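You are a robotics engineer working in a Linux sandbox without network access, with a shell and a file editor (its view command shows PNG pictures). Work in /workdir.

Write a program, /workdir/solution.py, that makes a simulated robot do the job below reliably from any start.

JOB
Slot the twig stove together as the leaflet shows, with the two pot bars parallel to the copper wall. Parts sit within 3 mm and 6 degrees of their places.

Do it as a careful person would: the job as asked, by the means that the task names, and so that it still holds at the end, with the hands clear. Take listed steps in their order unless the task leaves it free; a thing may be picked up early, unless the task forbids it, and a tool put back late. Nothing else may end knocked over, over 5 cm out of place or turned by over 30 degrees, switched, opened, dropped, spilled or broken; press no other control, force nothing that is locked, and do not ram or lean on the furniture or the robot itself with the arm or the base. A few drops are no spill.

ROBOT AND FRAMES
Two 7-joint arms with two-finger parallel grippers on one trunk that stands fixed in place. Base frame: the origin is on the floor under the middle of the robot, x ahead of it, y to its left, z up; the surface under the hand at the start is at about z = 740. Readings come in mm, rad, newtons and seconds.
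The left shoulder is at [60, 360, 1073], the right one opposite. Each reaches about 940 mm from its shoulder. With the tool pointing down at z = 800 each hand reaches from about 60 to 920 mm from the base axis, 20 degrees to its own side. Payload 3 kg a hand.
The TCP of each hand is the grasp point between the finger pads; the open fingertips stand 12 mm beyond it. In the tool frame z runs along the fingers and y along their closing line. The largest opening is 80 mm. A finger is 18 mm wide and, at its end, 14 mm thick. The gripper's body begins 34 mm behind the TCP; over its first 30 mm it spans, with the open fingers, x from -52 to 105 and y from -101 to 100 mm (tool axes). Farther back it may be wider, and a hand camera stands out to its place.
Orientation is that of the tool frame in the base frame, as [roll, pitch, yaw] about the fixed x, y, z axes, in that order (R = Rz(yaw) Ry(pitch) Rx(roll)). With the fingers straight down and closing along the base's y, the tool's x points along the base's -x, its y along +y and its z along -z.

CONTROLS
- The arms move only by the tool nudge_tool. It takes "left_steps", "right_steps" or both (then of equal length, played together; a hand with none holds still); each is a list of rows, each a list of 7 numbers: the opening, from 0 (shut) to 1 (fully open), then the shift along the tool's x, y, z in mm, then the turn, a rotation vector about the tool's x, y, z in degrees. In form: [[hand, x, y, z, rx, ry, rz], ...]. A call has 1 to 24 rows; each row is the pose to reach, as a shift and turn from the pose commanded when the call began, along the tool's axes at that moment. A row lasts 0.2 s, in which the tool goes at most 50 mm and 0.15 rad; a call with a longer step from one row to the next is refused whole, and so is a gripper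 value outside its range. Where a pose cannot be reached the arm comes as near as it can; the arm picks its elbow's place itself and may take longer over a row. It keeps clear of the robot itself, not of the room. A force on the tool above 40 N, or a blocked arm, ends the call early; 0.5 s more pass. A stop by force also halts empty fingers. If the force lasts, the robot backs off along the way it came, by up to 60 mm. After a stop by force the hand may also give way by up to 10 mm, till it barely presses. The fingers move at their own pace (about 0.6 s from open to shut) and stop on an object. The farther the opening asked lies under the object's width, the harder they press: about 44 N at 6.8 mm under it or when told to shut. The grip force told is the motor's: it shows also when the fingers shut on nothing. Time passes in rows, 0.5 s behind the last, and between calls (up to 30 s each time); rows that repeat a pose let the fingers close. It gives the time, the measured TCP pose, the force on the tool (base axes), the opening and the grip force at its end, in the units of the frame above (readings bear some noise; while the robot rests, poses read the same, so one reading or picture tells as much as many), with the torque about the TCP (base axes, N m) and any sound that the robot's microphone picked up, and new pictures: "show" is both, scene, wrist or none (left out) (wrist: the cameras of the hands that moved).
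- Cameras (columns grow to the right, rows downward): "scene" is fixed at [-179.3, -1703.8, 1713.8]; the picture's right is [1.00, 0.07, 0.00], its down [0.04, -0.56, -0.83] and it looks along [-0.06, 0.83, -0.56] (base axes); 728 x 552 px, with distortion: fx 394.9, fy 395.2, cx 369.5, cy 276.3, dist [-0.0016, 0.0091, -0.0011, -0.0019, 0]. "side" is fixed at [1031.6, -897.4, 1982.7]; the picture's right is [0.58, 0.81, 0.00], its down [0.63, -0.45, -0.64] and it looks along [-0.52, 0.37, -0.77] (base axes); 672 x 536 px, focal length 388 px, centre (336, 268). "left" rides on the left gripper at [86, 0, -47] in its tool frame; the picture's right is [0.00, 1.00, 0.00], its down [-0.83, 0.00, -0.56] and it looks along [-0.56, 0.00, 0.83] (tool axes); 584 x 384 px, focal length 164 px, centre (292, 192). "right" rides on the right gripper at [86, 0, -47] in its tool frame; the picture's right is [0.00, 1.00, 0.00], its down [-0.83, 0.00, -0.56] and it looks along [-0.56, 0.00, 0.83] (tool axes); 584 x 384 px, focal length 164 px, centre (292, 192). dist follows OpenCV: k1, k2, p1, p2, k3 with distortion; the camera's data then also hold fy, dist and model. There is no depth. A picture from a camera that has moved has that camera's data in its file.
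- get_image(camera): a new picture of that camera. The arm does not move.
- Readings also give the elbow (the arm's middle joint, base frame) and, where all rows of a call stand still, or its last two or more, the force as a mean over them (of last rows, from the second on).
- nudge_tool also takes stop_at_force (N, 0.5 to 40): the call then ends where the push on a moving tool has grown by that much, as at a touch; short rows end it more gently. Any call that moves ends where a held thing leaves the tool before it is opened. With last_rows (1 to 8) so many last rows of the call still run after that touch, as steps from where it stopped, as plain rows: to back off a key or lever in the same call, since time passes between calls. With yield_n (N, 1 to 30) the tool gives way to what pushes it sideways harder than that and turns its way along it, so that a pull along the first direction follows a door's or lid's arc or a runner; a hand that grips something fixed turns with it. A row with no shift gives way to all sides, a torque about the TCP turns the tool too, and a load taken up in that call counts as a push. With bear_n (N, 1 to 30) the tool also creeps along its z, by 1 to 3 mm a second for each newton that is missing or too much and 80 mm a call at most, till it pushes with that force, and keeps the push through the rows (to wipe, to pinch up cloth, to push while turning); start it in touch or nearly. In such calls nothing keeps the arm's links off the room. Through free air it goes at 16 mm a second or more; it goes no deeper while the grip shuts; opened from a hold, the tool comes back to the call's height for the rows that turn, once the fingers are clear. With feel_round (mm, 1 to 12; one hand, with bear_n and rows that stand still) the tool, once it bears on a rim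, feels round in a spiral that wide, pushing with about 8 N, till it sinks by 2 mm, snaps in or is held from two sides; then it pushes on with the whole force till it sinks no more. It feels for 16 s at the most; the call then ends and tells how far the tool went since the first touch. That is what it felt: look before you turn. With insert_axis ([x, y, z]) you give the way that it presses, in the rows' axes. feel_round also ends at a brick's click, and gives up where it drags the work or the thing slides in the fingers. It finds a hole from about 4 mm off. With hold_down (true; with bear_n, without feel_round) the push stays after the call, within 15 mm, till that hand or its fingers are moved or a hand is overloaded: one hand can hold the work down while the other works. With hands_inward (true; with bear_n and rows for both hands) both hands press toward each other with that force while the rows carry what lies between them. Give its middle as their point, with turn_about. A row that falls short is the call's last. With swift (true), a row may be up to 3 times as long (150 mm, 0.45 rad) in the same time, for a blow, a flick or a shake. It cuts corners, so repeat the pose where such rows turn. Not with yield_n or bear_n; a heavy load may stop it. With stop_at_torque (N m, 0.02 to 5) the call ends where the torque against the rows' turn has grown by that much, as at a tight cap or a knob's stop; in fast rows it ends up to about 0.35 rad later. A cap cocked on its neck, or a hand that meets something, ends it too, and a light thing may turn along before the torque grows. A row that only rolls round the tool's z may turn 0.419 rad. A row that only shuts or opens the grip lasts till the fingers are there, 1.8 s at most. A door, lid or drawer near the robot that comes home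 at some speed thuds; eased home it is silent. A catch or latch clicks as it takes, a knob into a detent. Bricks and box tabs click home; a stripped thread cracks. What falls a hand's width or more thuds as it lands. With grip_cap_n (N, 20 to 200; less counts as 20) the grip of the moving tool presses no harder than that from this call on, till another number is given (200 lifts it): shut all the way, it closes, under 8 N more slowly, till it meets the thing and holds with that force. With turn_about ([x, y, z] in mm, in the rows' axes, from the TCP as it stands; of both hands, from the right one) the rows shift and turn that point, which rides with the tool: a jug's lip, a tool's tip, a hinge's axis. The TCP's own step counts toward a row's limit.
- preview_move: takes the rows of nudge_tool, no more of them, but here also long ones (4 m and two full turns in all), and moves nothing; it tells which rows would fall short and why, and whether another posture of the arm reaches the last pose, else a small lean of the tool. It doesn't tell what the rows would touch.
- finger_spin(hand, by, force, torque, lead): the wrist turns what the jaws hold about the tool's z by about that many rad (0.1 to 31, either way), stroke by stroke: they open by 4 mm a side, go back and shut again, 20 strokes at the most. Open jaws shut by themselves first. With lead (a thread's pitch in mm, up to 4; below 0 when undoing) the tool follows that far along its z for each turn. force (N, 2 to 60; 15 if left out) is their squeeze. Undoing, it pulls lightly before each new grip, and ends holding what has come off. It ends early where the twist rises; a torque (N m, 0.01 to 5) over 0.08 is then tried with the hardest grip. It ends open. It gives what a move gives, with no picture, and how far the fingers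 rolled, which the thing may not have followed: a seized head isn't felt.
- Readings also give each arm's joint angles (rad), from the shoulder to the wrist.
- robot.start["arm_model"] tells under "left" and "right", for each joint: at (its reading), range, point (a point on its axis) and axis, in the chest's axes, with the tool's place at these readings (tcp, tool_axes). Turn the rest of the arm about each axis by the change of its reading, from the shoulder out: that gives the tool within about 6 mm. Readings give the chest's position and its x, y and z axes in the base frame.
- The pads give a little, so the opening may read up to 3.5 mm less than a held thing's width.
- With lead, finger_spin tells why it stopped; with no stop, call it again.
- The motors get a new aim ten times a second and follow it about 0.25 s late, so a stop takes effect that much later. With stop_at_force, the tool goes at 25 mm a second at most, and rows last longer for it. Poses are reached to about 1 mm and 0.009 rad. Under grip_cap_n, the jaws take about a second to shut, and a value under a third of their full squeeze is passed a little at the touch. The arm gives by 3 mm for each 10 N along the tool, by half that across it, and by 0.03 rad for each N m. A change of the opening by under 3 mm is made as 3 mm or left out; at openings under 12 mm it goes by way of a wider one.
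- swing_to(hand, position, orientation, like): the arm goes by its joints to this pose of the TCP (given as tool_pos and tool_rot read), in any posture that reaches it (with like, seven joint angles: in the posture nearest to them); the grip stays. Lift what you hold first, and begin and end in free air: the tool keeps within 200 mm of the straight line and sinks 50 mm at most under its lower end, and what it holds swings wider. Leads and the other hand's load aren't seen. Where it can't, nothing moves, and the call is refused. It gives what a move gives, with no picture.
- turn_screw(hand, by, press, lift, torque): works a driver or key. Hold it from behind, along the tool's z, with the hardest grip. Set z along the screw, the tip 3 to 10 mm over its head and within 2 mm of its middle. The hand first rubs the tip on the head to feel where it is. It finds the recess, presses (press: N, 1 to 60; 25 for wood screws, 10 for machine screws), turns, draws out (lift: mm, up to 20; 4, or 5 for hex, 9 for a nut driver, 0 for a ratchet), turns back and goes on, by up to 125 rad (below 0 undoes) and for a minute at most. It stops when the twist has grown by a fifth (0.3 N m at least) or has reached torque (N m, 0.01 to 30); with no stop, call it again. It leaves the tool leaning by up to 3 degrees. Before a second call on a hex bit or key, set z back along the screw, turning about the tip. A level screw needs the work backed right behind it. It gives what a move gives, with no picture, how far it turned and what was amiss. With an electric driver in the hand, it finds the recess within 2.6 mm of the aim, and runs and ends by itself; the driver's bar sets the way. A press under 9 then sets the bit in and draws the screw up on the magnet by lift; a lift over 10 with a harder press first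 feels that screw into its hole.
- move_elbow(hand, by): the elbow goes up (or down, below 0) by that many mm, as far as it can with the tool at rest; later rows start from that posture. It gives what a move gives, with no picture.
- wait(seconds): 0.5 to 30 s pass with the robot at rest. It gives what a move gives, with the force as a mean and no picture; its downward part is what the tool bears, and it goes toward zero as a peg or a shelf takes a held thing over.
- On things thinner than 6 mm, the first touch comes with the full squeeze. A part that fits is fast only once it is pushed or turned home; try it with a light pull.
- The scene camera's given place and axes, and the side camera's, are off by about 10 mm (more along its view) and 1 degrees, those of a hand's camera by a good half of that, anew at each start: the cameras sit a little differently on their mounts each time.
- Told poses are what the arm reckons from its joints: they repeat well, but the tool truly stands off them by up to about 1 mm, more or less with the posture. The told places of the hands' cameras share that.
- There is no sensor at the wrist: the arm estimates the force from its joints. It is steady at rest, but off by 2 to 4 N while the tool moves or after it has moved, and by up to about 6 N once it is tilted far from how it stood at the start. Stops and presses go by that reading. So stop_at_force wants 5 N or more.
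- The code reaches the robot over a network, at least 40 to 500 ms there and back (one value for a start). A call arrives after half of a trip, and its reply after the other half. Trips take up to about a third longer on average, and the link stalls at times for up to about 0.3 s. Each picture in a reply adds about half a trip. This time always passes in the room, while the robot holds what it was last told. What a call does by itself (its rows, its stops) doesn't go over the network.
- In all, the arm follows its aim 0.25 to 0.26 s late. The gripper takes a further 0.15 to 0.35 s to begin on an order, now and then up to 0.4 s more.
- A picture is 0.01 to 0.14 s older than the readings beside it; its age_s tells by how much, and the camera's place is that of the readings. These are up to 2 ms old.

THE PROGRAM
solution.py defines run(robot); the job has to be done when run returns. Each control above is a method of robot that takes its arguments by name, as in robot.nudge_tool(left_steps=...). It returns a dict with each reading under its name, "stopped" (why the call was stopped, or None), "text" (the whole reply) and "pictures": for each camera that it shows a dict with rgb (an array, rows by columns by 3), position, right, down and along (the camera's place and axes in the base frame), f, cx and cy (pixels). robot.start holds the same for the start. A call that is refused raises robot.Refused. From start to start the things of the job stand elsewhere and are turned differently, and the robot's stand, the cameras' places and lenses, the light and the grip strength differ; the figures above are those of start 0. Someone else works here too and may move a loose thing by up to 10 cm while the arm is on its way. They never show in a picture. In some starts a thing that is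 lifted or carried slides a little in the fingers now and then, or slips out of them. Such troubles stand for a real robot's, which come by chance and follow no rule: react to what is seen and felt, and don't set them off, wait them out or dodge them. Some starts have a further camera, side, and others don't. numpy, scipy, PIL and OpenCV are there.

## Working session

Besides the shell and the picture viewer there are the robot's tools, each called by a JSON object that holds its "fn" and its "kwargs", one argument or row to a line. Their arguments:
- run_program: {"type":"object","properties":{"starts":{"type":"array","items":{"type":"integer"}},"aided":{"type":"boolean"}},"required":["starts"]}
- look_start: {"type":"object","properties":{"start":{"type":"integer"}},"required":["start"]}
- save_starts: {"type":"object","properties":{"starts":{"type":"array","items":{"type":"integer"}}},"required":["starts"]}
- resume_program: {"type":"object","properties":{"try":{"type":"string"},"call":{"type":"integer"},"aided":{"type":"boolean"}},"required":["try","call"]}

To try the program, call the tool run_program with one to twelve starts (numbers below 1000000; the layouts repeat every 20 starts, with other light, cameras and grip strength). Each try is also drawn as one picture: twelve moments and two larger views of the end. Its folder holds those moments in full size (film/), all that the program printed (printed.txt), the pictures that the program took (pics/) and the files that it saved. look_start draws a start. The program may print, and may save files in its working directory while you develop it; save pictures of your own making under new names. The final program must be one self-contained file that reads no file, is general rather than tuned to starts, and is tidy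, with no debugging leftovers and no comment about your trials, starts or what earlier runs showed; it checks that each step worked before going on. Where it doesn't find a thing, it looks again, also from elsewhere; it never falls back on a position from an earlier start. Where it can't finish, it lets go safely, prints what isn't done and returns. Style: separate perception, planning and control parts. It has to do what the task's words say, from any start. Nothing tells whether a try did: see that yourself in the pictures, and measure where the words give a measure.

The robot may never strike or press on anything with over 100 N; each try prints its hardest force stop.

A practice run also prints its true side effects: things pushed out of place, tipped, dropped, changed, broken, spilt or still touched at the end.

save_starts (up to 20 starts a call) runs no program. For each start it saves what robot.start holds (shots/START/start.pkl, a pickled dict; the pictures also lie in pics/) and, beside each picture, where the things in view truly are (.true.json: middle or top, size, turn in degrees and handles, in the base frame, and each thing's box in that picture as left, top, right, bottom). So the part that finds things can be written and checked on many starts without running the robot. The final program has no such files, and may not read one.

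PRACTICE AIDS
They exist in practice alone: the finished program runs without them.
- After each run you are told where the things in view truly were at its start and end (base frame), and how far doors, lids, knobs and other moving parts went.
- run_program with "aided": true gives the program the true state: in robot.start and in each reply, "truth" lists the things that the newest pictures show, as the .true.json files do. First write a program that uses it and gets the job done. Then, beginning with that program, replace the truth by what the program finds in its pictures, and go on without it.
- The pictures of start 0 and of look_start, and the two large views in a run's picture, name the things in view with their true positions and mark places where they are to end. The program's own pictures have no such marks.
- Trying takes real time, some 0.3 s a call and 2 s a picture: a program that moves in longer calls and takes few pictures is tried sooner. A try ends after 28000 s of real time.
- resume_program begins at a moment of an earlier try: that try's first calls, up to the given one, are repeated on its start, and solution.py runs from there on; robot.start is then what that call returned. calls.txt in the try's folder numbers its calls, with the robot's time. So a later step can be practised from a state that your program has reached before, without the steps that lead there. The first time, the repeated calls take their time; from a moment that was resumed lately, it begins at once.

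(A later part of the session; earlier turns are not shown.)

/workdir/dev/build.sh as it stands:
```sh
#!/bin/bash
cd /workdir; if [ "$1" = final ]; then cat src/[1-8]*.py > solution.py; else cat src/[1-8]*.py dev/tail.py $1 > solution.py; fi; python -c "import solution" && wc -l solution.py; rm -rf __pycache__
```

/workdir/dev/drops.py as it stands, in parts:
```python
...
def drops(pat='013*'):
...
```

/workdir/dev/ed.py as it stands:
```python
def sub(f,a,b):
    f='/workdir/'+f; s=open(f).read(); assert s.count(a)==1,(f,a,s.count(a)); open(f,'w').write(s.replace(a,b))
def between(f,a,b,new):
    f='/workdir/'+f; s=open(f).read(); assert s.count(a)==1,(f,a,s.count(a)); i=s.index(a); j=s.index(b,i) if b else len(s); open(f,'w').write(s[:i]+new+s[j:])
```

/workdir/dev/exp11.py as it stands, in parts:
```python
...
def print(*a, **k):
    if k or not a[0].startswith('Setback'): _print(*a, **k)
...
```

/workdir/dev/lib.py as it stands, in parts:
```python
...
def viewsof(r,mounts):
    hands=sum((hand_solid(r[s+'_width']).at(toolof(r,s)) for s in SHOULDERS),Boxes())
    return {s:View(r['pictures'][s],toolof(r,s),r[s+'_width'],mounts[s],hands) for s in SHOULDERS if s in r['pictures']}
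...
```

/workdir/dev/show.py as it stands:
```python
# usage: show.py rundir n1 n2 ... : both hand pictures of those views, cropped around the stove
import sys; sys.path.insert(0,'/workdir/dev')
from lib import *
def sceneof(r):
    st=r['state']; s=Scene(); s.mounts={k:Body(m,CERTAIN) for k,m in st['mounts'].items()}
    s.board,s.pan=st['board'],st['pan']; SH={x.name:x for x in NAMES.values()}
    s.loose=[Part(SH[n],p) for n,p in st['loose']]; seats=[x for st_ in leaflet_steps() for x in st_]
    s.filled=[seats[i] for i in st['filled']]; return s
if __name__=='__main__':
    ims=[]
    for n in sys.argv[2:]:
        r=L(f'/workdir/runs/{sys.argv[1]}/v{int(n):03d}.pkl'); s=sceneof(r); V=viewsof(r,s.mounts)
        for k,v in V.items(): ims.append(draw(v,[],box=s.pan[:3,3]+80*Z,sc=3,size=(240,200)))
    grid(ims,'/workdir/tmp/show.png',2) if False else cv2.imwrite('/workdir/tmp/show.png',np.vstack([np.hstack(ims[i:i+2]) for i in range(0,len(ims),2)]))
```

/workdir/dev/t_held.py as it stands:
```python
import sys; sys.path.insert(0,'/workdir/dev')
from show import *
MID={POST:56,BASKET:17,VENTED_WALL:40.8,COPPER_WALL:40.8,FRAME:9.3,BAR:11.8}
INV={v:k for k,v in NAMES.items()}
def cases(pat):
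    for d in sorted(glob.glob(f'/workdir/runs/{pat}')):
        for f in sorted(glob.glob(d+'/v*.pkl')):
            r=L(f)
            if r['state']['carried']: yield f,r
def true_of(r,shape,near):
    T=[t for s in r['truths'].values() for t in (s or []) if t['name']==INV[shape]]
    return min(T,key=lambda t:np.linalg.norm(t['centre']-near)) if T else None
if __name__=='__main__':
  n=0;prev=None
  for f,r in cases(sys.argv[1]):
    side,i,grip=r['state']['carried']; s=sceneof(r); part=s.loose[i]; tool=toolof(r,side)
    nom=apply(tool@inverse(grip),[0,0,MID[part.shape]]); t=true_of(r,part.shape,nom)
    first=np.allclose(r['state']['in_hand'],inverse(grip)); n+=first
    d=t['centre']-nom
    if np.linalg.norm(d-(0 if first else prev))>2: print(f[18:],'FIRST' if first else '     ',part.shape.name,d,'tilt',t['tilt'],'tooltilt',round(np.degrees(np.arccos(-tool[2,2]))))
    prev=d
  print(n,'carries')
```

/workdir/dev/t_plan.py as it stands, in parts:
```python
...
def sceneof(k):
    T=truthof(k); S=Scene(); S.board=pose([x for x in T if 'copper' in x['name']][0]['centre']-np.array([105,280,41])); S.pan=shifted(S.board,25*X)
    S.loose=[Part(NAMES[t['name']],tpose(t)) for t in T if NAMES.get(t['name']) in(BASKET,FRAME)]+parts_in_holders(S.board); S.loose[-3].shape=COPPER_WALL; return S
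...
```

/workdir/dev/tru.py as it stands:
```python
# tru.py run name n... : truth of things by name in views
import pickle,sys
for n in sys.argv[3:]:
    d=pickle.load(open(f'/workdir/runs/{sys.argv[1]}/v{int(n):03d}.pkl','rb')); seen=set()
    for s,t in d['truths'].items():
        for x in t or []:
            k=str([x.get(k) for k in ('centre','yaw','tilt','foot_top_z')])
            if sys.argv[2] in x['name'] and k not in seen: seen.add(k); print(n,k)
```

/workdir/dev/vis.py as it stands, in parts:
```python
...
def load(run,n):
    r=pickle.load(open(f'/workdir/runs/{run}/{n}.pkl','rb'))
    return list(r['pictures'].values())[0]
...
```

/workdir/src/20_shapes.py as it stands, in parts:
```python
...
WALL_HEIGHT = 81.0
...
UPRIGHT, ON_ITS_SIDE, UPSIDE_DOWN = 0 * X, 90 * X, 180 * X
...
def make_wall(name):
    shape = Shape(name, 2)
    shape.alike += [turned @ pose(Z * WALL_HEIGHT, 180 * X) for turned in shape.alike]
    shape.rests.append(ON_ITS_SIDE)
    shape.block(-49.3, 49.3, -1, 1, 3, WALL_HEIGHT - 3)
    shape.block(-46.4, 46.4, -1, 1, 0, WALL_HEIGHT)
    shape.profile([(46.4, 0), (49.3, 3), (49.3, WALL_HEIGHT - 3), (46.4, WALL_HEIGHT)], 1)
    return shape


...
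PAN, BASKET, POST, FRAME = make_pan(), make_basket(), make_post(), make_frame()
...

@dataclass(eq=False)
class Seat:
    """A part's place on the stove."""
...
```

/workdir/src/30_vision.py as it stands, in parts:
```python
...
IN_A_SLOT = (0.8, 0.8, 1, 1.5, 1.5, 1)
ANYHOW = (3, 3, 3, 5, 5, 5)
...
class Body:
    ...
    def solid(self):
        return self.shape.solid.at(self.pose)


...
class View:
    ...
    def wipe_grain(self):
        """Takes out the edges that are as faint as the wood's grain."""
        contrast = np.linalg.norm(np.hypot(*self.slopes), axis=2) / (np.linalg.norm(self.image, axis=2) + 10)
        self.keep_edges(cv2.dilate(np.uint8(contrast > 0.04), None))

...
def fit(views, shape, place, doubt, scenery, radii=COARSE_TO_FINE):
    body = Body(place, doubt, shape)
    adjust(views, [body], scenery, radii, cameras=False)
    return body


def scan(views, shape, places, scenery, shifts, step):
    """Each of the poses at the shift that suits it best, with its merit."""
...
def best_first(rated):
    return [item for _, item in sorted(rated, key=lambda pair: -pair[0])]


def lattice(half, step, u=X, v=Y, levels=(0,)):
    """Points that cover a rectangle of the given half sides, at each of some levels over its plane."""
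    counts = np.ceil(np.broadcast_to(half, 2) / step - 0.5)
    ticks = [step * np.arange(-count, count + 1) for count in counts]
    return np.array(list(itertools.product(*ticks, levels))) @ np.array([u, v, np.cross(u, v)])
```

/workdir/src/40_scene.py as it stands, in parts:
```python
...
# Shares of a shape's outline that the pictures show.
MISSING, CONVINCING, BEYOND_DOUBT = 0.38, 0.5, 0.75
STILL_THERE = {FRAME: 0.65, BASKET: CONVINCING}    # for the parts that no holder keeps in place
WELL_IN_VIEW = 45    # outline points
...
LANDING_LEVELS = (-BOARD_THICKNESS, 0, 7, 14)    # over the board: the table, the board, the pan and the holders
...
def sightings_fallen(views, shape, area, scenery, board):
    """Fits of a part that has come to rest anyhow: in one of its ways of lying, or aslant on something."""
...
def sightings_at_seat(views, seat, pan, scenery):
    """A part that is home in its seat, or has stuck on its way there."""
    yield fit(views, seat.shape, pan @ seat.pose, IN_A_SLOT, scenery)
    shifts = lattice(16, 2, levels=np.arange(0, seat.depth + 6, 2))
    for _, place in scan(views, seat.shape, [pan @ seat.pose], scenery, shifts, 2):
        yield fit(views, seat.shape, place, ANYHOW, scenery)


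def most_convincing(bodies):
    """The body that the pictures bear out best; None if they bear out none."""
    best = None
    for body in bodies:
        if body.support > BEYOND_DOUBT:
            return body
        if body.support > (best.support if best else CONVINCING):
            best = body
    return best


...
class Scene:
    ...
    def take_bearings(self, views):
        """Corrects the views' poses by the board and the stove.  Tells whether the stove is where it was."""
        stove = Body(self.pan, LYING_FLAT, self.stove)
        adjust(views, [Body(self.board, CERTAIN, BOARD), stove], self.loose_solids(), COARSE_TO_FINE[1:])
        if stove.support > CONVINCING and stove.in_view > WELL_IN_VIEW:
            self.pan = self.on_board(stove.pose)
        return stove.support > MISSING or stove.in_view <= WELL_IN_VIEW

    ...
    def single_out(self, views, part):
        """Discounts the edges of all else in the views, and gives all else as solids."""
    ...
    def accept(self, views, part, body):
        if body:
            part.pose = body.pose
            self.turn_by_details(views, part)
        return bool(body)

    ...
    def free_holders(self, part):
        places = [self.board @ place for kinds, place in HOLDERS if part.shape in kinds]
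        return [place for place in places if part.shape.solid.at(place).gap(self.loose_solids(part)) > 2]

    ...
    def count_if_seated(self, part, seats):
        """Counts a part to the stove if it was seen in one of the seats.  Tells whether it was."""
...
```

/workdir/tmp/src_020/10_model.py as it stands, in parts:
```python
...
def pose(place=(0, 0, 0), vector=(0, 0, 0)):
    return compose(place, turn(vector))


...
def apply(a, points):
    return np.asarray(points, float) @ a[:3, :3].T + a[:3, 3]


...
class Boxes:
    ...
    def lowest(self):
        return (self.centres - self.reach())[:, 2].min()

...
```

```bash
cd /workdir; ls dev; cat dev/t_survey.py dev/t_find.py dev/t_find3.py dev/drops.py; cat dev/lib.py 2>/dev/null
```

```text
base.py
build.sh
chk.py
drops.py
ed.py
elb.py
exp1.py
exp10.py
exp11.py
exp2.py
exp3.py
exp4.py
exp5.py
exp6.py
exp7.py
exp8.py
exp9.py
fit003.pkl
fit003b.pkl
ik.py
lib.py
meas.py
meas2.py
show.py
showf.py
showp.py
showt.py
stat.py
sum.py
t1.py
t_board.py
t_elbow.py
t_evid.py
t_find.py
t_find2.py
t_find3.py
t_hand.py
t_held.py
t_lying.py
t_pin.py
t_plan.py
t_slide.py
t_slot.py
t_survey.py
tail.py
tr.sh
tr2.py
tru.py
tune.py
vis.py
import sys; sys.path.insert(0,'/workdir/dev')
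from show import *
from multiprocessing import Pool
def one(d):
    s=Scene(); views=list(viewsof(L(d+'/v001.pkl'),s.mounts).values()); t=time.process_time()
    for v in views: spot_mount(v)
    m0=[m.pose for m in s.mounts.values()]
    s.board=spot_board(views); b0=s.board
    for n in range(2,6): views+=viewsof(L(d+f'/v{n:03d}.pkl'),s.mounts).values()
    ok=s.survey(views); t=time.process_time()-t
    if ok: pickle.dump({k:m.pose for k,m in s.mounts.items()},open(d+'/mounts.pkl','wb'))
    sup=[np.mean([(lambda m:m.confirmed/m.in_view)(Match(v,v.tool,Boxes(),1.5)) for v in views[k::2]]) for k in (0,1)]
    return f"{d[14:]} {ok} t{t:.0f} spot {np.array([distance(a,m.pose)[0] for a,m in zip(m0,s.mounts.values())])} b0 {np.array(distance(b0,s.board))} board {as_six(s.board)[[0,1,5]]} pan {as_six(s.pan)[[0,1,5]] if ok else ''} pads {np.array(sup)} tools {max(distance(v.tool.pose,v.tool.prior)[0] for v in views):.1f}"
if __name__=='__main__':
    for l in Pool(2).imap(one,sorted(d for p in sys.argv[1:] for d in glob.glob('/workdir/runs/'+p))): print(l,flush=True)
import sys; sys.path.insert(0,'/workdir/dev')
import lib,re
from t_held import *
from multiprocessing import Pool
def one(a):
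    d,ns,k,t=a; rs=[L(d+f'/v{n:03d}.pkl') for n in ns]; s=sceneof(rs[-1]); part=s.loose[rs[-1]['state']['astray']]
    V=[v for r in rs for v in viewsof(r,s.mounts).values()]
    for v in V: s.take_bearings([v])
    seen=[]; mc=lib.most_convincing
    lib.most_convincing=lambda bs: mc(seen.append(b) or b for b in bs)
    seats=[x for st in leaflet_steps() for x in st if x.shape is part.shape][:1]
    t0=time.process_time(); ok=s.find(V,part,seats,search_area(s.board,part.pose)); t0=time.process_time()-t0; lib.most_convincing=mc
    err=lambda p: np.linalg.norm(apply(p,[0,0,MID[part.shape]])-t['centre'])
    good=max([(b.support,b.in_view) for b in seen if err(b.pose)<4],default=(0,0)); bad=max([(b.support,b.in_view,err(b.pose)) for b in seen if err(b.pose)>=4],default=(0,0,0))
    tilt=np.degrees(np.arccos(part.pose[2,2]))
    flag=not ok or err(part.pose)>3 or t['tilt']>5 or good[0]-bad[0]<.15
    return flag and f"{d[14:]}:{ns[0]} {part.shape.name} tilt {t['tilt']}/{tilt:.0f} {ok} err {err(part.pose):.1f} good {np.array(good)} bad {np.array(bad)} t {t0:.0f}"
if __name__=='__main__':
    for l in Pool(2).imap(one,[x for x in L('/workdir/tmp/drops.pkl') if len(sys.argv)<2 or re.search(sys.argv[1],f"{x[0]}:{x[1][0]} {x[3]['name']}")]):
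        if l: print(' '.join(l.split()))
from t_held import *
from multiprocessing import Pool
D={f'{d[14:]}:{ns[0]}':(d,ns,k,t) for d,ns,k,t in L('/workdir/tmp/drops.pkl')}
def one(a):
    d,ns,k,t=D[a]; rs=[L(d+f'/v{n:03d}.pkl') for n in ns]; s=sceneof(rs[-1]); part=s.loose[rs[-1]['state']['astray']]
    V=[v for r in rs for v in viewsof(r,s.mounts).values()]
    for v in V: s.take_bearings([v])
    sc=s.single_out(V,part); sh=part.shape; out=[a+str(t['centre'])+str(t['tilt'])]
    for v in V: v.wipe_grain(); v.wipe_beyond(s.board@LEAFLET_FOOT)
    err=lambda p: np.linalg.norm(apply(p,[0,0,MID[sh]])-t['centre']); tl=lambda p: np.degrees(np.arccos(p[2,2]))
    for p in s.free_holders(part):
        b=fit(V,sh,p,IN_A_SLOT,sc); out.append(f'  holder {b.support:.2f}/{b.in_view:.0f} {as_six(inverse(p)@b.pose)}')
    for j,ways in enumerate([sh.lying([r]) for r in sh.rests]+[sh.lying(sh.rests,[x]) for x in (18,36)]):
        for i,r in enumerate(glimpses(V,sh,ways,search_area(s.board,part.pose),sc,LANDING_LEVELS)):
            if err(r)<15 or os.environ.get("ALL") and j==3:
                b=fit(V,sh,r,ANYHOW,sc,FROM_AFAR); out.append(f'  ways{j} #{i} rough e{err(r):.0f} t{tl(r):.0f} fit e{err(b.pose):.1f} t{tl(b.pose):.0f} {b.support:.2f} gap {b.solid.gap(sc+GROUND.at(s.board)):.1f}')
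    return '\n'.join(out)
if __name__=='__main__': print(*Pool(2).map(one,sys.argv[1:]),sep='\n')
# the drop cases of the exp5 runs: (dir, view numbers, shape, row, truth)
import sys,re; sys.path.insert(0,'/workdir/dev')
from t_held import *
def drops(pat='013*'):
    out=[]
    for d in sorted(glob.glob('/workdir/runs/'+pat)):
        ns=None
        for l in open(d+'/log.txt'):
            if 'DROP' in l: ns=[]; k=int(re.search(r' (\d+) \[',l)[1])
            elif 'left the tool' in l: ns=[]; k=-1
            elif ' views ' in l and ns is not None: ns.append(int(l.split()[-1]))
            elif 'FIND' in l and ns:
                rs=[L(d+f'/v{n:03d}.pkl') for n in ns]; s=sceneof(rs[-1]); part=s.loose[rs[-1]['state']['astray']]
                before=[t for n in range(1,ns[0]) for x in L(d+f'/v{n:03d}.pkl')['truths'].values() for t in x or [] if t['name']==INV[part.shape]]
                T=[t for r in rs for x in r['truths'].values() for t in x or [] if t['name']==INV[part.shape]]
                new=[t for t in T if all(np.linalg.norm(np.subtract(t['centre'],b['centre']))>6 for b in before)]
                t=min(new or T,key=lambda t:np.linalg.norm(t['centre'][:2]-part.pose[:2,3]))
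                out.append((d,ns,k,t)); ns=None
    return out
if __name__=='__main__':
    D=drops('01[2379]*')+drops('02*'); pickle.dump(D,open('/workdir/tmp/drops.pkl','wb'))
    for n in sorted({x[3]['name'] for x in D}):
        print(n,[(k,t['tilt'],int(t['centre'][2])) for d,ns,k,t in sorted(D,key=lambda x:x[2]) if t['name']==n])
import glob,pickle,time,json,sys,os
for _f in sorted(glob.glob('/workdir/src/[1-8]*.py')): exec(compile(open(_f).read(),_f,'exec'))
np.set_printoptions(precision=2,suppress=True,linewidth=200)
from vis import grid
NAMES={'black fire basket':BASKET,'grooved corner post':POST,'vented stove wall':VENTED_WALL,'copper feed wall':COPPER_WALL,'black top frame':FRAME,'pot bar':BAR,'square ash pan':PAN,'twig stove board':BOARD}
def L(f): return pickle.load(open(f,'rb'))
def toolof(r,s): return compose(r[s+'_tool_pos'],Rotation.from_euler('xyz',r[s+'_tool_rot']).as_matrix())
def viewsof(r,mounts):
    hands=sum((hand_solid(r[s+'_width']).at(toolof(r,s)) for s in SHOULDERS),Boxes())
    return {s:View(r['pictures'][s],toolof(r,s),r[s+'_width'],mounts[s],hands) for s in SHOULDERS if s in r['pictures']}
def truthof(k):
    T={}
    for f in glob.glob(f'/workdir/shots/{k}/pics/*.true.json'):
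        t=json.load(open(f)); t=t if isinstance(t,list) else t['things']
        for x in t: T[x['name'],tuple(x['centre'])]=x
    return list(T.values())
def draw(view,bodies,scenery=Boxes(),box=None,sc=2,size=(300,220)):
    sol=sum((b.solid for b in bodies),scenery)
    if box is None: box=(0,0,584,384)
    elif len(box)==3:
        c=np.clip(view.project(np.array(box))[0]-np.array(size)/2,0,np.array([584,384])-size).astype(int); box=(*c,*(c+size))
    im=cv2.resize((255*(np.clip(view.image[box[1]:box[3],box[0]:box[2],::-1],0,255)/255)**.65).astype('u1'),None,fx=sc,fy=sc,interpolation=cv2.INTER_CUBIC)
    for b in bodies:
        t=view.trace(b.shape,b.pose,sol)
        o,s=view.seek_edges(t,1.5)
        for u,ok,ol in zip(t.pixels,(s>0)&(abs(o)<1),t.outline):
            x,y=np.round((u-box[:2]+.5)*sc-.5).astype(int)
            cv2.circle(im,(int(x),int(y)),1,((0,255,0) if ok else (0,0,255)) if ol else ((255,200,0) if ok else (255,0,255)),-1)
    return im
```

```bash
cd /workdir; dev/build.sh final; cd dev; time OMP_NUM_THREADS=1 python t_survey.py '016*'
```

```text
1921 solution.py
016_start42 True t15 spot [1.79 1.33] b0 [6.51 0.07] board [728.17 -69.51  -0.05] pan [753.59 -69.51  -0.03] pads [1. 1.] tools 1.1
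016_start43 True t15 spot [0.76 0.42] b0 [3.21 0.01] board [728.99  29.96   0.01] pan [753.98  29.57   0.08] pads [0.97 0.99] tools 0.9
016_start44 True t15 spot [1.35 1.8 ] b0 [8.7  2.02] board [578.96 -69.91   0.02] pan [604.18 -69.96   0.06] pads [1.   0.98] tools 0.6
016_start45 True t15 spot [0.75 0.88] b0 [3.14 0.14] board [628.86  79.73  -0.14] pan [654.04  79.53  -0.11] pads [0.98 0.98] tools 0.9
016_start46 True t11 spot [1.66 1.22] b0 [4.08 0.08] board [628.67  30.09  -0.07] pan [654.1   30.33  -0.04] pads [0.99 0.99] tools 0.9
016_start47 True t15 spot [1.1  0.66] b0 [1.45 0.04] board [678.87 -20.09   0.04] pan [704.16 -19.99   0.01] pads [0.97 1.  ] tools 1.0
016_start48 True t11 spot [1.58 1.83] b0 [3.71 2.02] board [628.4   80.52   0.02] pan [653.57  80.23   0.11] pads [0.97 0.98] tools 0.7
016_start49 True t12 spot [0.77 2.48] b0 [1.33 0.02] board [678.8  -69.56   0.02] pan [704.31 -69.41   0.04] pads [0.98 0.98] tools 1.0
016_start50 True t13 spot [0.36 1.37] b0 [5.65 0.04] board [678.58  30.3   -0.04] pan [703.74  30.03   0.  ] pads [0.96 0.99] tools 0.5
016_start51 True t13 spot [0.87 1.23] b0 [7.64 0.08] board [728.64  29.22   0.08] pan [753.93  29.18   0.12] pads [0.99 0.95] tools 1.0
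016_start52 True t10 spot [1.31 1.03] b0 [1.57 0.01] board [729.02  79.81   0.01] pan [754.32  79.8    0.02] pads [0.97 0.98] tools 0.9
016_start53 True t13 spot [1.1 0.8] b0 [3.06 0.03] board [628.88 -19.97  -0.03] pan [653.77 -20.41   0.03] pads [0.98 1.  ] tools 0.7
real	1m25.543s
user	2m36.538s
sys	0m2.005s
```

```bash
cd /workdir/dev; cat > t_find4.py <<'E'
from t_held import *
from multiprocessing import Pool
def one(a):
    d,ns,k,t=a; rs=[L(d+f'/v{n:03d}.pkl') for n in ns]; s=sceneof(rs[-1]); part=s.loose[rs[-1]['state']['astray']]
    if not s.free_holders(part): return None
    V=[v for r in rs for v in viewsof(r,s.mounts).values()]
    for v in V: s.take_bearings([v])
    sc=s.single_out(V,part); sh=part.shape
    for v in V: v.wipe_grain()
    err=lambda p: np.linalg.norm(apply(p,[0,0,MID[sh]])-t['centre'])
    b=max((fit(V,sh,p,IN_A_SLOT,sc) for p in s.free_holders(part)),key=lambda b:b.support)
    return sh.name, err(b.pose)<3, round(b.support,2), int(b.in_view), round(err(b.pose)), f'{d[14:]}:{ns[0]}'
if __name__=='__main__':
    R=[r for r in Pool(2).map(one,L('/workdir/tmp/drops.pkl')) if r]
    for n in sorted({r[0] for r in R}):
        print(n,'true ',sorted((float(r[2]),r[3]) for r in R if r[0]==n and r[1]))
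        print(n,'false',sorted((float(r[2]),r[3],r[4],r[5]) for r in R if r[0]==n and not r[1] and r[2]>.4))
E
time OMP_NUM_THREADS=1 python t_find4.py
```

```text
copper wall true  [(0.89, 128), (0.9, 112)]
copper wall false []
corner post true  [(0.69, 100), (0.73, 116), (0.74, 83), (0.76, 90), (0.76, 101), (0.77, 89), (0.77, 132), (0.79, 98), (0.83, 115), (0.84, 139)]
corner post false []
pot bar true  [(0.67, 75), (0.75, 67), (0.76, 32), (0.77, 39), (0.79, 55), (0.84, 79)]
pot bar false [(0.5, 21, 17, '021_start6:75'), (0.64, 27, 3, '013_start9:43'), (0.68, 45, 66, '021_start7:103'), (0.88, 73, 55, '013_start9:47')]
vented wall true  [(0.74, 111), (0.77, 129), (0.88, 115), (0.88, 115), (0.89, 90), (0.9, 125), (0.91, 99), (0.91, 138), (0.93, 110)]
vented wall false [(0.79, 125, 15, '021_start15:35')]
real	0m16.823s
user	0m29.989s
sys	0m1.115s
```

```bash
cd /workdir/dev; cat showf.py t_held.py | head -60; python tru.py 013_start9 bar 47 2>&1 | tail -5; python tru.py 021_start15 wall 35 | tail; python tru.py 021_start7 bar 103 | tail
```

```text
# showf.py run:n ... : find overlay
import sys; sys.path.insert(0,'/workdir/dev')
from t_held import *
from multiprocessing import Pool
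D={f'{d[14:]}:{ns[0]}':(d,ns,k,t) for d,ns,k,t in L('/workdir/tmp/drops.pkl')}
def one(a):
    d,ns,k,t=D[a]; rs=[L(d+f'/v{n:03d}.pkl') for n in ns]; s=sceneof(rs[-1]); part=s.loose[rs[-1]['state']['astray']]
    V=[v for r in rs for v in viewsof(r,s.mounts).values()]
    for v in V: s.take_bearings([v])
    s.find(V,part,[],search_area(s.board,part.pose))
    print(a,t['centre'],apply(part.pose,[0,0,MID[part.shape]]),part.pose[:3,2])
    return [draw(v,[Body(part.pose,CERTAIN,part.shape)],s.solids(part),box=t['centre'],sc=3,size=(160,110)) for v in V[:3]]
if __name__=='__main__': grid(sum(Pool(2).map(one,sys.argv[1:]),[]),3,'/workdir/tmp/show.png')
import sys; sys.path.insert(0,'/workdir/dev')
from show import *
MID={POST:56,BASKET:17,VENTED_WALL:40.8,COPPER_WALL:40.8,FRAME:9.3,BAR:11.8}
INV={v:k for k,v in NAMES.items()}
def cases(pat):
    for d in sorted(glob.glob(f'/workdir/runs/{pat}')):
        for f in sorted(glob.glob(d+'/v*.pkl')):
            r=L(f)
            if r['state']['carried']: yield f,r
def true_of(r,shape,near):
    T=[t for s in r['truths'].values() for t in (s or []) if t['name']==INV[shape]]
    return min(T,key=lambda t:np.linalg.norm(t['centre']-near)) if T else None
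if __name__=='__main__':
  n=0;prev=None
  for f,r in cases(sys.argv[1]):
    side,i,grip=r['state']['carried']; s=sceneof(r); part=s.loose[i]; tool=toolof(r,side)
    nom=apply(tool@inverse(grip),[0,0,MID[part.shape]]); t=true_of(r,part.shape,nom)
    first=np.allclose(r['state']['in_hand'],inverse(grip)); n+=first
    d=t['centre']-nom
    if np.linalg.norm(d-(0 if first else prev))>2: print(f[18:],'FIRST' if first else '     ',part.shape.name,d,'tilt',t['tilt'],'tooltilt',round(np.degrees(np.arccos(-tool[2,2]))))
    prev=d
  print(n,'carries')
47 [[730.0, -355.0, 761.0], 0.0, 0, [749.0, 773.0]]
47 [[730.0, -410.0, 761.0], 0.0, 0, [749.0, 773.0]]
35 [[485.0, 410.0, 790.0], -90.0, 3, [749.0, 830.0]]
35 [[489.0, 409.0, 804.0], -87.0, 3, [763.0, 844.0]]
35 [[578.0, 410.0, 764.0], -90.0, 90, [763.0, 765.0]]
35 [[682.0, 410.0, 790.0], -90.0, 0, [749.0, 830.0]]
103 [[729.0, -310.0, 769.0], 0.0, 0, [757.0, 781.0]]
103 [[729.0, -372.0, 757.0], 0.0, 121, [749.0, 765.0]]
```

```bash
cd /workdir; cat > /tmp/e.py <<'E'
import sys; sys.path.insert(0,'/workdir/dev')
from ed import *
f='src/40_scene.py'
between(f,'def sightings_at_seat(','def most_convincing(','''def sightings_stuck(views, shape, place, depth, tilts, scenery):
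    """Fits of a part that has stuck on its way down to a place, or leans out of it."""
    shifts = lattice(12, 1.5, levels=np.arange(0, depth + 4, 1.5))
    places = [place @ pose(vector=X * tilt) for tilt in tilts]
    for close in best_first(scan(views, shape, places, scenery, shifts, 1.5))[:3]:
        yield fit(views, shape, close, ANYHOW, scenery)


''')
between(f,'        in_holders = (fit(views','    def count_if_seated(','''        slots = [(self.pan @ seat.pose, seat.depth, [0]) for seat in seats]
        slots += [(place, LANDING_LEVELS[-1], range(-60, 61, 5)) for place in self.free_holders(part)]
        return self.accept(views, part, most_convincing(itertools.chain(
            (fit(views, shape, place, IN_A_SLOT, scenery) for place, _, _ in slots),
            *(sightings_stuck(views, shape, *slot, scenery) for slot in slots),
            sightings_fallen(views, shape, area, scenery, self.board))))

''')
E
python /tmp/e.py; cat dev/ed.py; cd dev; time OMP_NUM_THREADS=1 timeout 570 python t_find.py '02[01].*(wall|bar)|013_start14'
```

```text
def sub(f,a,b):
    f='/workdir/'+f; s=open(f).read(); assert s.count(a)==1,(f,a,s.count(a)); open(f,'w').write(s.replace(a,b))
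def between(f,a,b,new):
    f='/workdir/'+f; s=open(f).read(); assert s.count(a)==1,(f,a,s.count(a)); i=s.index(a); j=s.index(b,i) if b else len(s); open(f,'w').write(s[:i]+new+s[j:])
013_start14:12 corner post tilt 75/75 True err 0.4 good [ 0.78 135.25] bad [ 0.73 137.32 8.45] t 31
013_start14:16 corner post tilt 90/75 True err 95.7 good [ 0.73 112.43] bad [ 0.78 128.95 95.68] t 33
013_start14:28 vented wall tilt 46/2 False err 160.5 good [0 0] bad [ 0.4 165.59 111.5 ] t 35
013_start14:36 copper wall tilt 110/2 True err 346.2 good [0 0] bad [ 0.54 78.86 346.21] t 47
013_start14:40 top frame tilt 9/9 True err 0.8 good [ 0.92 363.74] bad [ 0.29 175.65 205.8 ] t 4
013_start14:44 pot bar tilt 97/93 True err 1.6 good [ 0.79 220.72] bad [ 0.43 206.4 12.29] t 11
020_start57:51 pot bar tilt 0/10 True err 8.4 good [ 0.67 75.89] bad [ 0.85 83.86 8.41] t 1
020_start58:43 pot bar tilt 90/47 True err 254.8 good [0 0] bad [ 0.6 79.19 254.79] t 56
020_start64:49 pot bar tilt 90/48 True err 285.7 good [0 0] bad [ 0.56 66.11 285.65] t 39
020_start64:53 pot bar tilt 110/120 True err 1.5 good [ 0.8 162.11] bad [ 0.62 66.13 71.74] t 11
021_start12:24 vented wall tilt 90/91 True err 1.5 good [ 0.83 114.54] bad [ 0.39 174.45 36.68] t 7
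021_start12:32 vented wall tilt 56/57 True err 0.7 good [ 0.85 52.01] bad [ 0.32 41.55 293.67] t 1
021_start12:63 copper wall tilt 90/90 True err 0.5 good [ 0.69 300. ] bad [ 0.63 32.7 335.42] t 46
021_start12:86 pot bar tilt 90/89 True err 1.6 good [ 0.85 182.53] bad [ 0.4 188.56 15.5 ] t 11
021_start12:95 pot bar tilt 90/78 True err 2.0 good [ 0.86 227.11] bad [ 0.32 2.8 388.32] t 3
021_start15:23 vented wall tilt 57/2 True err 267.1 good [ 0.65 87.26] bad [ 0.68 67.18 267.11] t 27
021_start15:27 vented wall tilt 90/91 True err 0.6 good [ 0.84 67.2 ] bad [ 0.37 34.64 294.61] t 6
021_start15:35 vented wall tilt 3/2 True err 14.5 good [0 0] bad [ 0.79 125.33 14.53] t 0
021_start6:29 vented wall tilt 108/108 True err 0.7 good [ 0.89 171.91] bad [ 0.41 153.26 9.56] t 8
021_start6:33 vented wall tilt 90/90 True err 0.3 good [ 0.88 169.43] bad [ 0.43 28.2 367.81] t 7
021_start6:65 copper wall tilt 73/107 True err 0.6 good [ 0.92 296.8 ] bad [ 0.45 231.06 13.66] t 11
021_start6:75 pot bar tilt 114/112 True err 0.7 good [ 0.83 120.59] bad [ 0.67 140.24 7.52] t 7
021_start6:79 pot bar tilt 90/77 True err 1.8 good [ 0.83 221.88] bad [ 0.23 80.25 24.2 ] t 1
021_start7:22 vented wall tilt 56/57 True err 0.8 good [ 0.91 58.74] bad [ 0.33 22.64 311.97] t 1
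021_start7:26 vented wall tilt 93/91 True err 0.4 good [ 0.87 148.07] bad [ 0.49 35.89 316.86] t 7
021_start7:30 vented wall tilt 87/88 True err 1.2 good [ 0.58 188.36] bad [ 0.46 170.34 163.99] t 32
021_start7:68 copper wall tilt 86/92 True err 0.5 good [ 0.85 106.5 ] bad [ 0.36 118.7 151.89] t 9
021_start7:103 pot bar tilt 121/8 True err 61.2 good [0 0] bad [ 0.89 137.75 61.19] t 1
real	4m2.862s
user	7m44.565s
sys	0m2.148s
```

```bash
cd /workdir/dev; sed -i 's/s.find(V,part,\[\],/s.find(V,part,[x for st in leaflet_steps() for x in st if x.shape is part.shape][:1],/' showf.py; OMP_NUM_THREADS=1 python showf.py 021_start15:23 020_start57:51 020_start58:43 013_start14:28
```

```text
020_start57:51 [778.0, -205.0, 761.0] [ 778.52 -201.15  753.54] [-0.01 -0.18  0.98]
020_start58:43 [782.0, -82.0, 823.0] [542.97 -32.49 749.98] [0.73 0.04 0.68]
021_start15:23 [587.0, 410.0, 784.0] [382.09 238.69 780.46] [-0.03 -0.02  1.  ]
013_start14:28 [641.0, 360.0, 778.0] [611.63 362.65 935.79] [0.01 0.03 1.  ]
```

View /workdir/tmp/show.png

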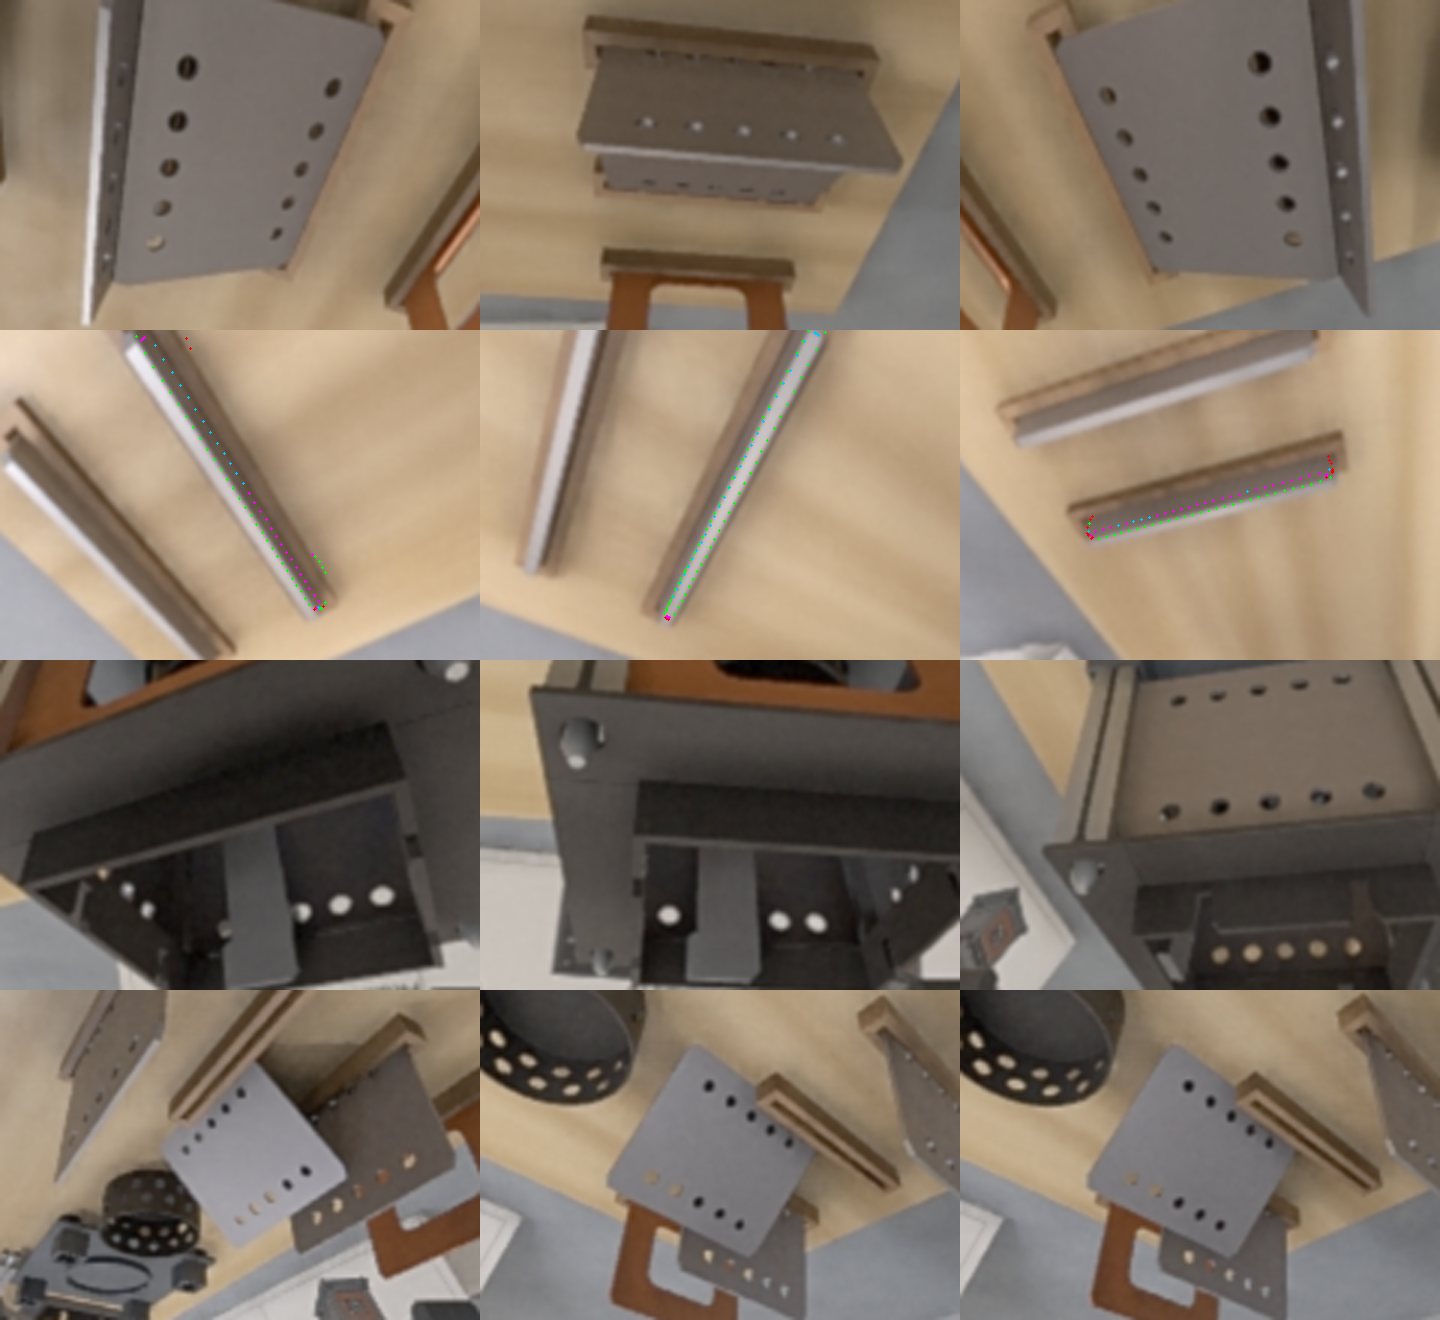

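```bash
cd /workdir; cat > /tmp/e.py <<'E'
import sys; sys.path.insert(0,'/workdir/dev')
from ed import *
f='src/40_scene.py'
sub(f,'''        yield fit(views, shape, close, ANYHOW, scenery)


def most_c''','''        body = fit(views, shape, close, ANYHOW, scenery)
        if body.solid.lowest() > place[2, 3] - 2:
            yield body


def most_c''')
between(f,'    best = None\n    for body in bodies:','@dataclass(eq=False)\nclass Part','''    likely = []
    for body in bodies:
        if body.support > BEYOND_DOUBT:
            return body
        if body.support > CONVINCING:
            likely.append(body)
    return max(likely, key=lambda body: (body.support - MISSING) * body.in_view, default=None)


''')
sub('src/20_shapes.py','''    shape.alike += [turned @ pose(Z * WALL_HEIGHT, 180 * X) for turned in shape.alike]
    shape.rests.append(ON_ITS_SIDE)''','''    shape.alike += [turned @ pose(Z * WALL_HEIGHT, 180 * X) for turned in shape.alike]
    shape.rests = [ON_ITS_SIDE]''')
sub('dev/t_find.py',"flag=not ok or err(part.pose)>3 or t['tilt']>5 or good[0]-bad[0]<.15","flag=not ok or err(part.pose)>3 or good[0]-bad[0]<.15")
E
python /tmp/e.py; cd dev; time OMP_NUM_THREADS=1 timeout 1500 python t_find.py > /tmp/find.txt; cat /tmp/find.txt; python -c "
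import pickle; print(len(pickle.load(open('/workdir/tmp/drops.pkl','rb'))))"
```

```text
013_start12:15 corner post tilt 0/0 True err 0.5 good [ 0.69 100.87] bad [ 0.57 119.13 51.56] t 50
013_start12:23 corner post tilt 0/1 True err 0.9 good [ 0.59 114.09] bad [ 0.47 82.15 31.35] t 50
013_start12:39 copper wall tilt 89/90 True err 76.2 good [0 0] bad [ 0.78 265.89 76.16] t 8
013_start14:12 corner post tilt 75/75 True err 0.4 good [ 0.78 135.25] bad [ 0.73 137.32 8.45] t 22
013_start14:16 corner post tilt 90/75 True err 95.7 good [ 0.73 112.43] bad [ 0.78 128.95 95.68] t 33
013_start14:28 vented wall tilt 46/2 False err 160.5 good [0 0] bad [ 0.4 165.59 111.5 ] t 15
013_start14:36 copper wall tilt 110/0 False err 187.5 good [0 0] bad [ 0.48 60.71 42.2 ] t 33
013_start6:11 corner post tilt 0/0 True err 0.7 good [ 0.68 131.77] bad [ 0.59 129.13 65.54] t 49
013_start6:15 corner post tilt 90/91 True err 0.9 good [0 0] bad [ 0.76 116.66 8.78] t 11
013_start6:43 top frame tilt 20/0 False err 126.9 good [0 0] bad [ 0.45 356.75 17.71] t 37
013_start6:51 pot bar tilt 90/95 True err 23.3 good [0 0] bad [ 0.79 242.85 23.32] t 9
013_start9:23 corner post tilt 0/1 True err 4.6 good [ 0.72 82.31] bad [ 0.7 104.13 4.61] t 55
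013_start9:43 pot bar tilt 0/4 True err 3.6 good [ 0.75 34.94] bad [ 0.28 62.16 364.47] t 1
013_start9:47 pot bar tilt 0/3 True err 55.0 good [ 0.75 36.42] bad [ 0.88 73.17 55.03] t 0
017_start13:10 corner post tilt 90/89 True err 9.6 good [0 0] bad [ 0.81 156.1 9.61] t 7
017_start7:10 corner post tilt 90/90 True err 1.1 good [0 0] bad [ 0.79 168.76 9.23] t 10
020_start54:40 top frame tilt 180/7 True err 8.0 good [ 0.56 245.11] bad [ 0.67 265.5 7.97] t 32
020_start55:46 top frame tilt 180/8 True err 5.9 good [ 0.59 260.79] bad [ 0.68 266.57 5.92] t 29
020_start57:11 corner post tilt 76/77 True err 0.9 good [ 0.54 132.83] bad [ 0.5 128.91 11.06] t 43
020_start57:51 pot bar tilt 0/11 True err 7.0 good [ 0.67 75.89] bad [ 0.84 120.71 7.03] t 2
020_start58:43 pot bar tilt 90/47 True err 254.8 good [0 0] bad [ 0.6 79.19 254.79] t 57
020_start64:14 corner post tilt 0/0 True err 1.0 good [ 0.58 125.94] bad [ 0.59 77.69 269.89] t 43
020_start64:49 pot bar tilt 90/48 True err 285.7 good [0 0] bad [ 0.56 66.11 285.65] t 44
021_start12:63 copper wall tilt 90/90 True err 0.5 good [ 0.69 300. ] bad [ 0.61 150.93 316.89] t 26
021_start15:23 vented wall tilt 57/58 True err 0.8 good [ 0.65 87.26] bad [ 0.55 132.7 13.57] t 17
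021_start15:35 vented wall tilt 3/2 True err 14.5 good [0 0] bad [ 0.79 125.33 14.53] t 0
021_start7:30 vented wall tilt 87/88 True err 1.2 good [ 0.58 188.36] bad [ 0.46 170.34 163.99] t 22
021_start7:103 pot bar tilt 121/8 True err 61.2 good [0 0] bad [ 0.89 137.75 61.19] t 2
103
real	9m28.511s
user	18m31.999s
sys	0m4.751s
```

```bash
cd /workdir; cat > /tmp/e.py <<'E'
import sys; sys.path.insert(0,'/workdir/dev')
from ed import *
f='src/40_scene.py'
sub(f,'''MISSING, CONVINCING, BEYOND_DOUBT = 0.38, 0.5, 0.75
STILL_THERE = {FRAME: 0.65, BASKET''','''MISSING, CONVINCING, PLAIN, BEYOND_DOUBT = 0.38, 0.5, 0.63, 0.75
STILL_THERE = {FRAME: PLAIN, BASKET''')
sub(f,'def most_convincing(bodies):','def most_convincing(bodies, least=CONVINCING):')
sub(f,'''        if body.support > CONVINCING:
            likely''','''        if body.support > least:
            likely''')
between(f,'        return self.accept(views, part, most_convincing(itertools.chain(','    def count_if_seated(','''        in_slots = (fit(views, shape, place, IN_A_SLOT, scenery) for place, _, _ in slots)
        elsewhere = itertools.chain(*(sightings_stuck(views, shape, *slot, scenery) for slot in slots),
                                    sightings_fallen(views, shape, area, scenery, self.board))
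        return self.accept(views, part, most_convincing(in_slots, PLAIN) or most_convincing(elsewhere))

''')
E
python /tmp/e.py; cat dev/t_hand.py; cd dev; python tru.py 021_start6 wall 46;  grep -n "PLAN\|FIND\|SETBACK" ../runs/021_start6/log.txt | sed -n 18,50p | cut -c1-170
```

```text
from t_lying import *
def one(k):
    s,P,part,seats=case(SH,k,True); t0=time.process_time()
    t=P.next_transfer(seats); out=f"{k} {(part.pose[:2,3]-s.board[:2,3]).round()} bx {s.board[0,3]:.0f} hd {heading(part.pose[:3,2]):.0f} t {time.process_time()-t0:.0f} "
    if t and t.relay:
        r=t.relay; g=Posture(t.side,r.source@t.grip.pose); q=Posture(r.side,r.grasp)
        out+=f"{t.side[0]} g1 {t.grip.pose[:3,3].round()} {t.grip.cost} g2 {r.grip.pose[:3,3].round()} {r.grip.cost} gap {q.solid(r.grip.opening(9)).gap(g.solid(t.grip.width)):.0f}/{q.solid(None).gap(g.solid(t.grip.width)):.0f} "+' | '.join(f'lean {p.lean[:2].round()} roll {p.roll:.0f} bend {p.bend:.0f} st {p.stretch:.0f}' for p in (g,q))
    elif t: out+='direct'
    return bool(t),out
if __name__=='__main__':
    SH={'post':POST,'bar':BAR,'copper':COPPER_WALL}[sys.argv[1]]
    R=Pool(2).map(one,range(int(sys.argv[2])))
    for r in R[:int(sys.argv[3])]: print(' '.join(r[1].split()))
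    print(np.mean([r[0] for r in R]))
46 [[487.0, 309.0, 750.0], -90.0, 90, [749.0, 751.0]]
46 [[654.0, -24.0, 822.0], 0.0, 180, [781.0, 862.0]]
46 [[708.0, 30.0, 822.0], -90.0, 0, [781.0, 862.0]]
46 [[734.0, 310.0, 790.0], -90.0, 0, [749.0, 830.0]]
408: 469.9 PLAN DRAG vented wall left [-5.02 -0.   -0.  ]
420: 490.0 SETBACK in advance no hand can bring a vented wall to its place
464: 510.0 FIND vented wall True [446.56 308.8  749.92  68.79  69.41  69.7 ]
467: 510.0 PLAN vented wall None
468: 510.0 PLAN DRAG vented wall left [-1.65 -0.   -0.  ]
480: 536.7 SETBACK in advance no hand can bring a vented wall to its place
523: 551.5 FIND vented wall True [446.35 308.42 749.45  68.09  68.45  70.52]
526: 551.5 PLAN vented wall None
527: 551.5 PLAN DRAG vented wall left [-1.48 -0.   -0.  ]
540: 576.9 SETBACK in advance no hand can bring a vented wall to its place
583: 594.8 FIND vented wall True [444.04 307.78 750.41  69.31  69.83  69.69]
586: 594.8 PLAN vented wall None
587: 594.8 PLAN DRAG vented wall left [0.76 0.   0.  ]
600: 622.0 SETBACK in advance no hand can bring a vented wall to its place
643: 637.0 FIND vented wall True [444.46 307.42 750.29  69.21  69.99  69.6 ]
646: 637.0 PLAN vented wall None
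647: 637.0 PLAN DRAG vented wall left [0.28 0.   0.  ]
659: 664.6 SETBACK in advance no hand can bring a vented wall to its place
702: 679.7 FIND vented wall True [444.9  307.8  750.42  69.36  70.13  69.59]
705: 679.7 PLAN vented wall None
706: 679.7 PLAN DRAG vented wall left [-0.19 -0.   -0.  ]
719: 709.4 SETBACK in advance no hand can bring a vented wall to its place
762: 724.5 FIND vented wall True [445.2  307.5  750.71  69.35  70.25  69.37]
765: 724.5 PLAN vented wall None
766: 724.5 PLAN DRAG vented wall left [-0.44 -0.   -0.  ]
778: 750.5 SETBACK in advance no hand can bring a vented wall to its place
779: 750.5 SETBACK GAVE UP a vented wall could not be put in
780: 750.5 PLAN copper wall ('left', 0, array([733.73, 309.86, 748.82,   0.  ,  -0.02, -89.96]), array([ 0., -0.,  0.]))
795: 771.8 SETBACK in advance injected
843: 793.4 FIND copper wall True [644.58 310.43 773.84  81.85  81.76  60.67]
852: 813.0 PLAN TIP [725.22 310.63 748.82   0.    -0.02 -89.96]
875: 846.6 PLAN top frame ('right', 0, array([ 667.33, -139.25,  748.41,   -0.13,   -0.13,  -80.45]), array([ 0., -0.,  0.]))
904: 889.9 PLAN pot bar ('right', 0, array([ 679.13, -255.18,  748.92,   -0.01,   -0.01,    0.04]), array([0., 0., 0.]))
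```

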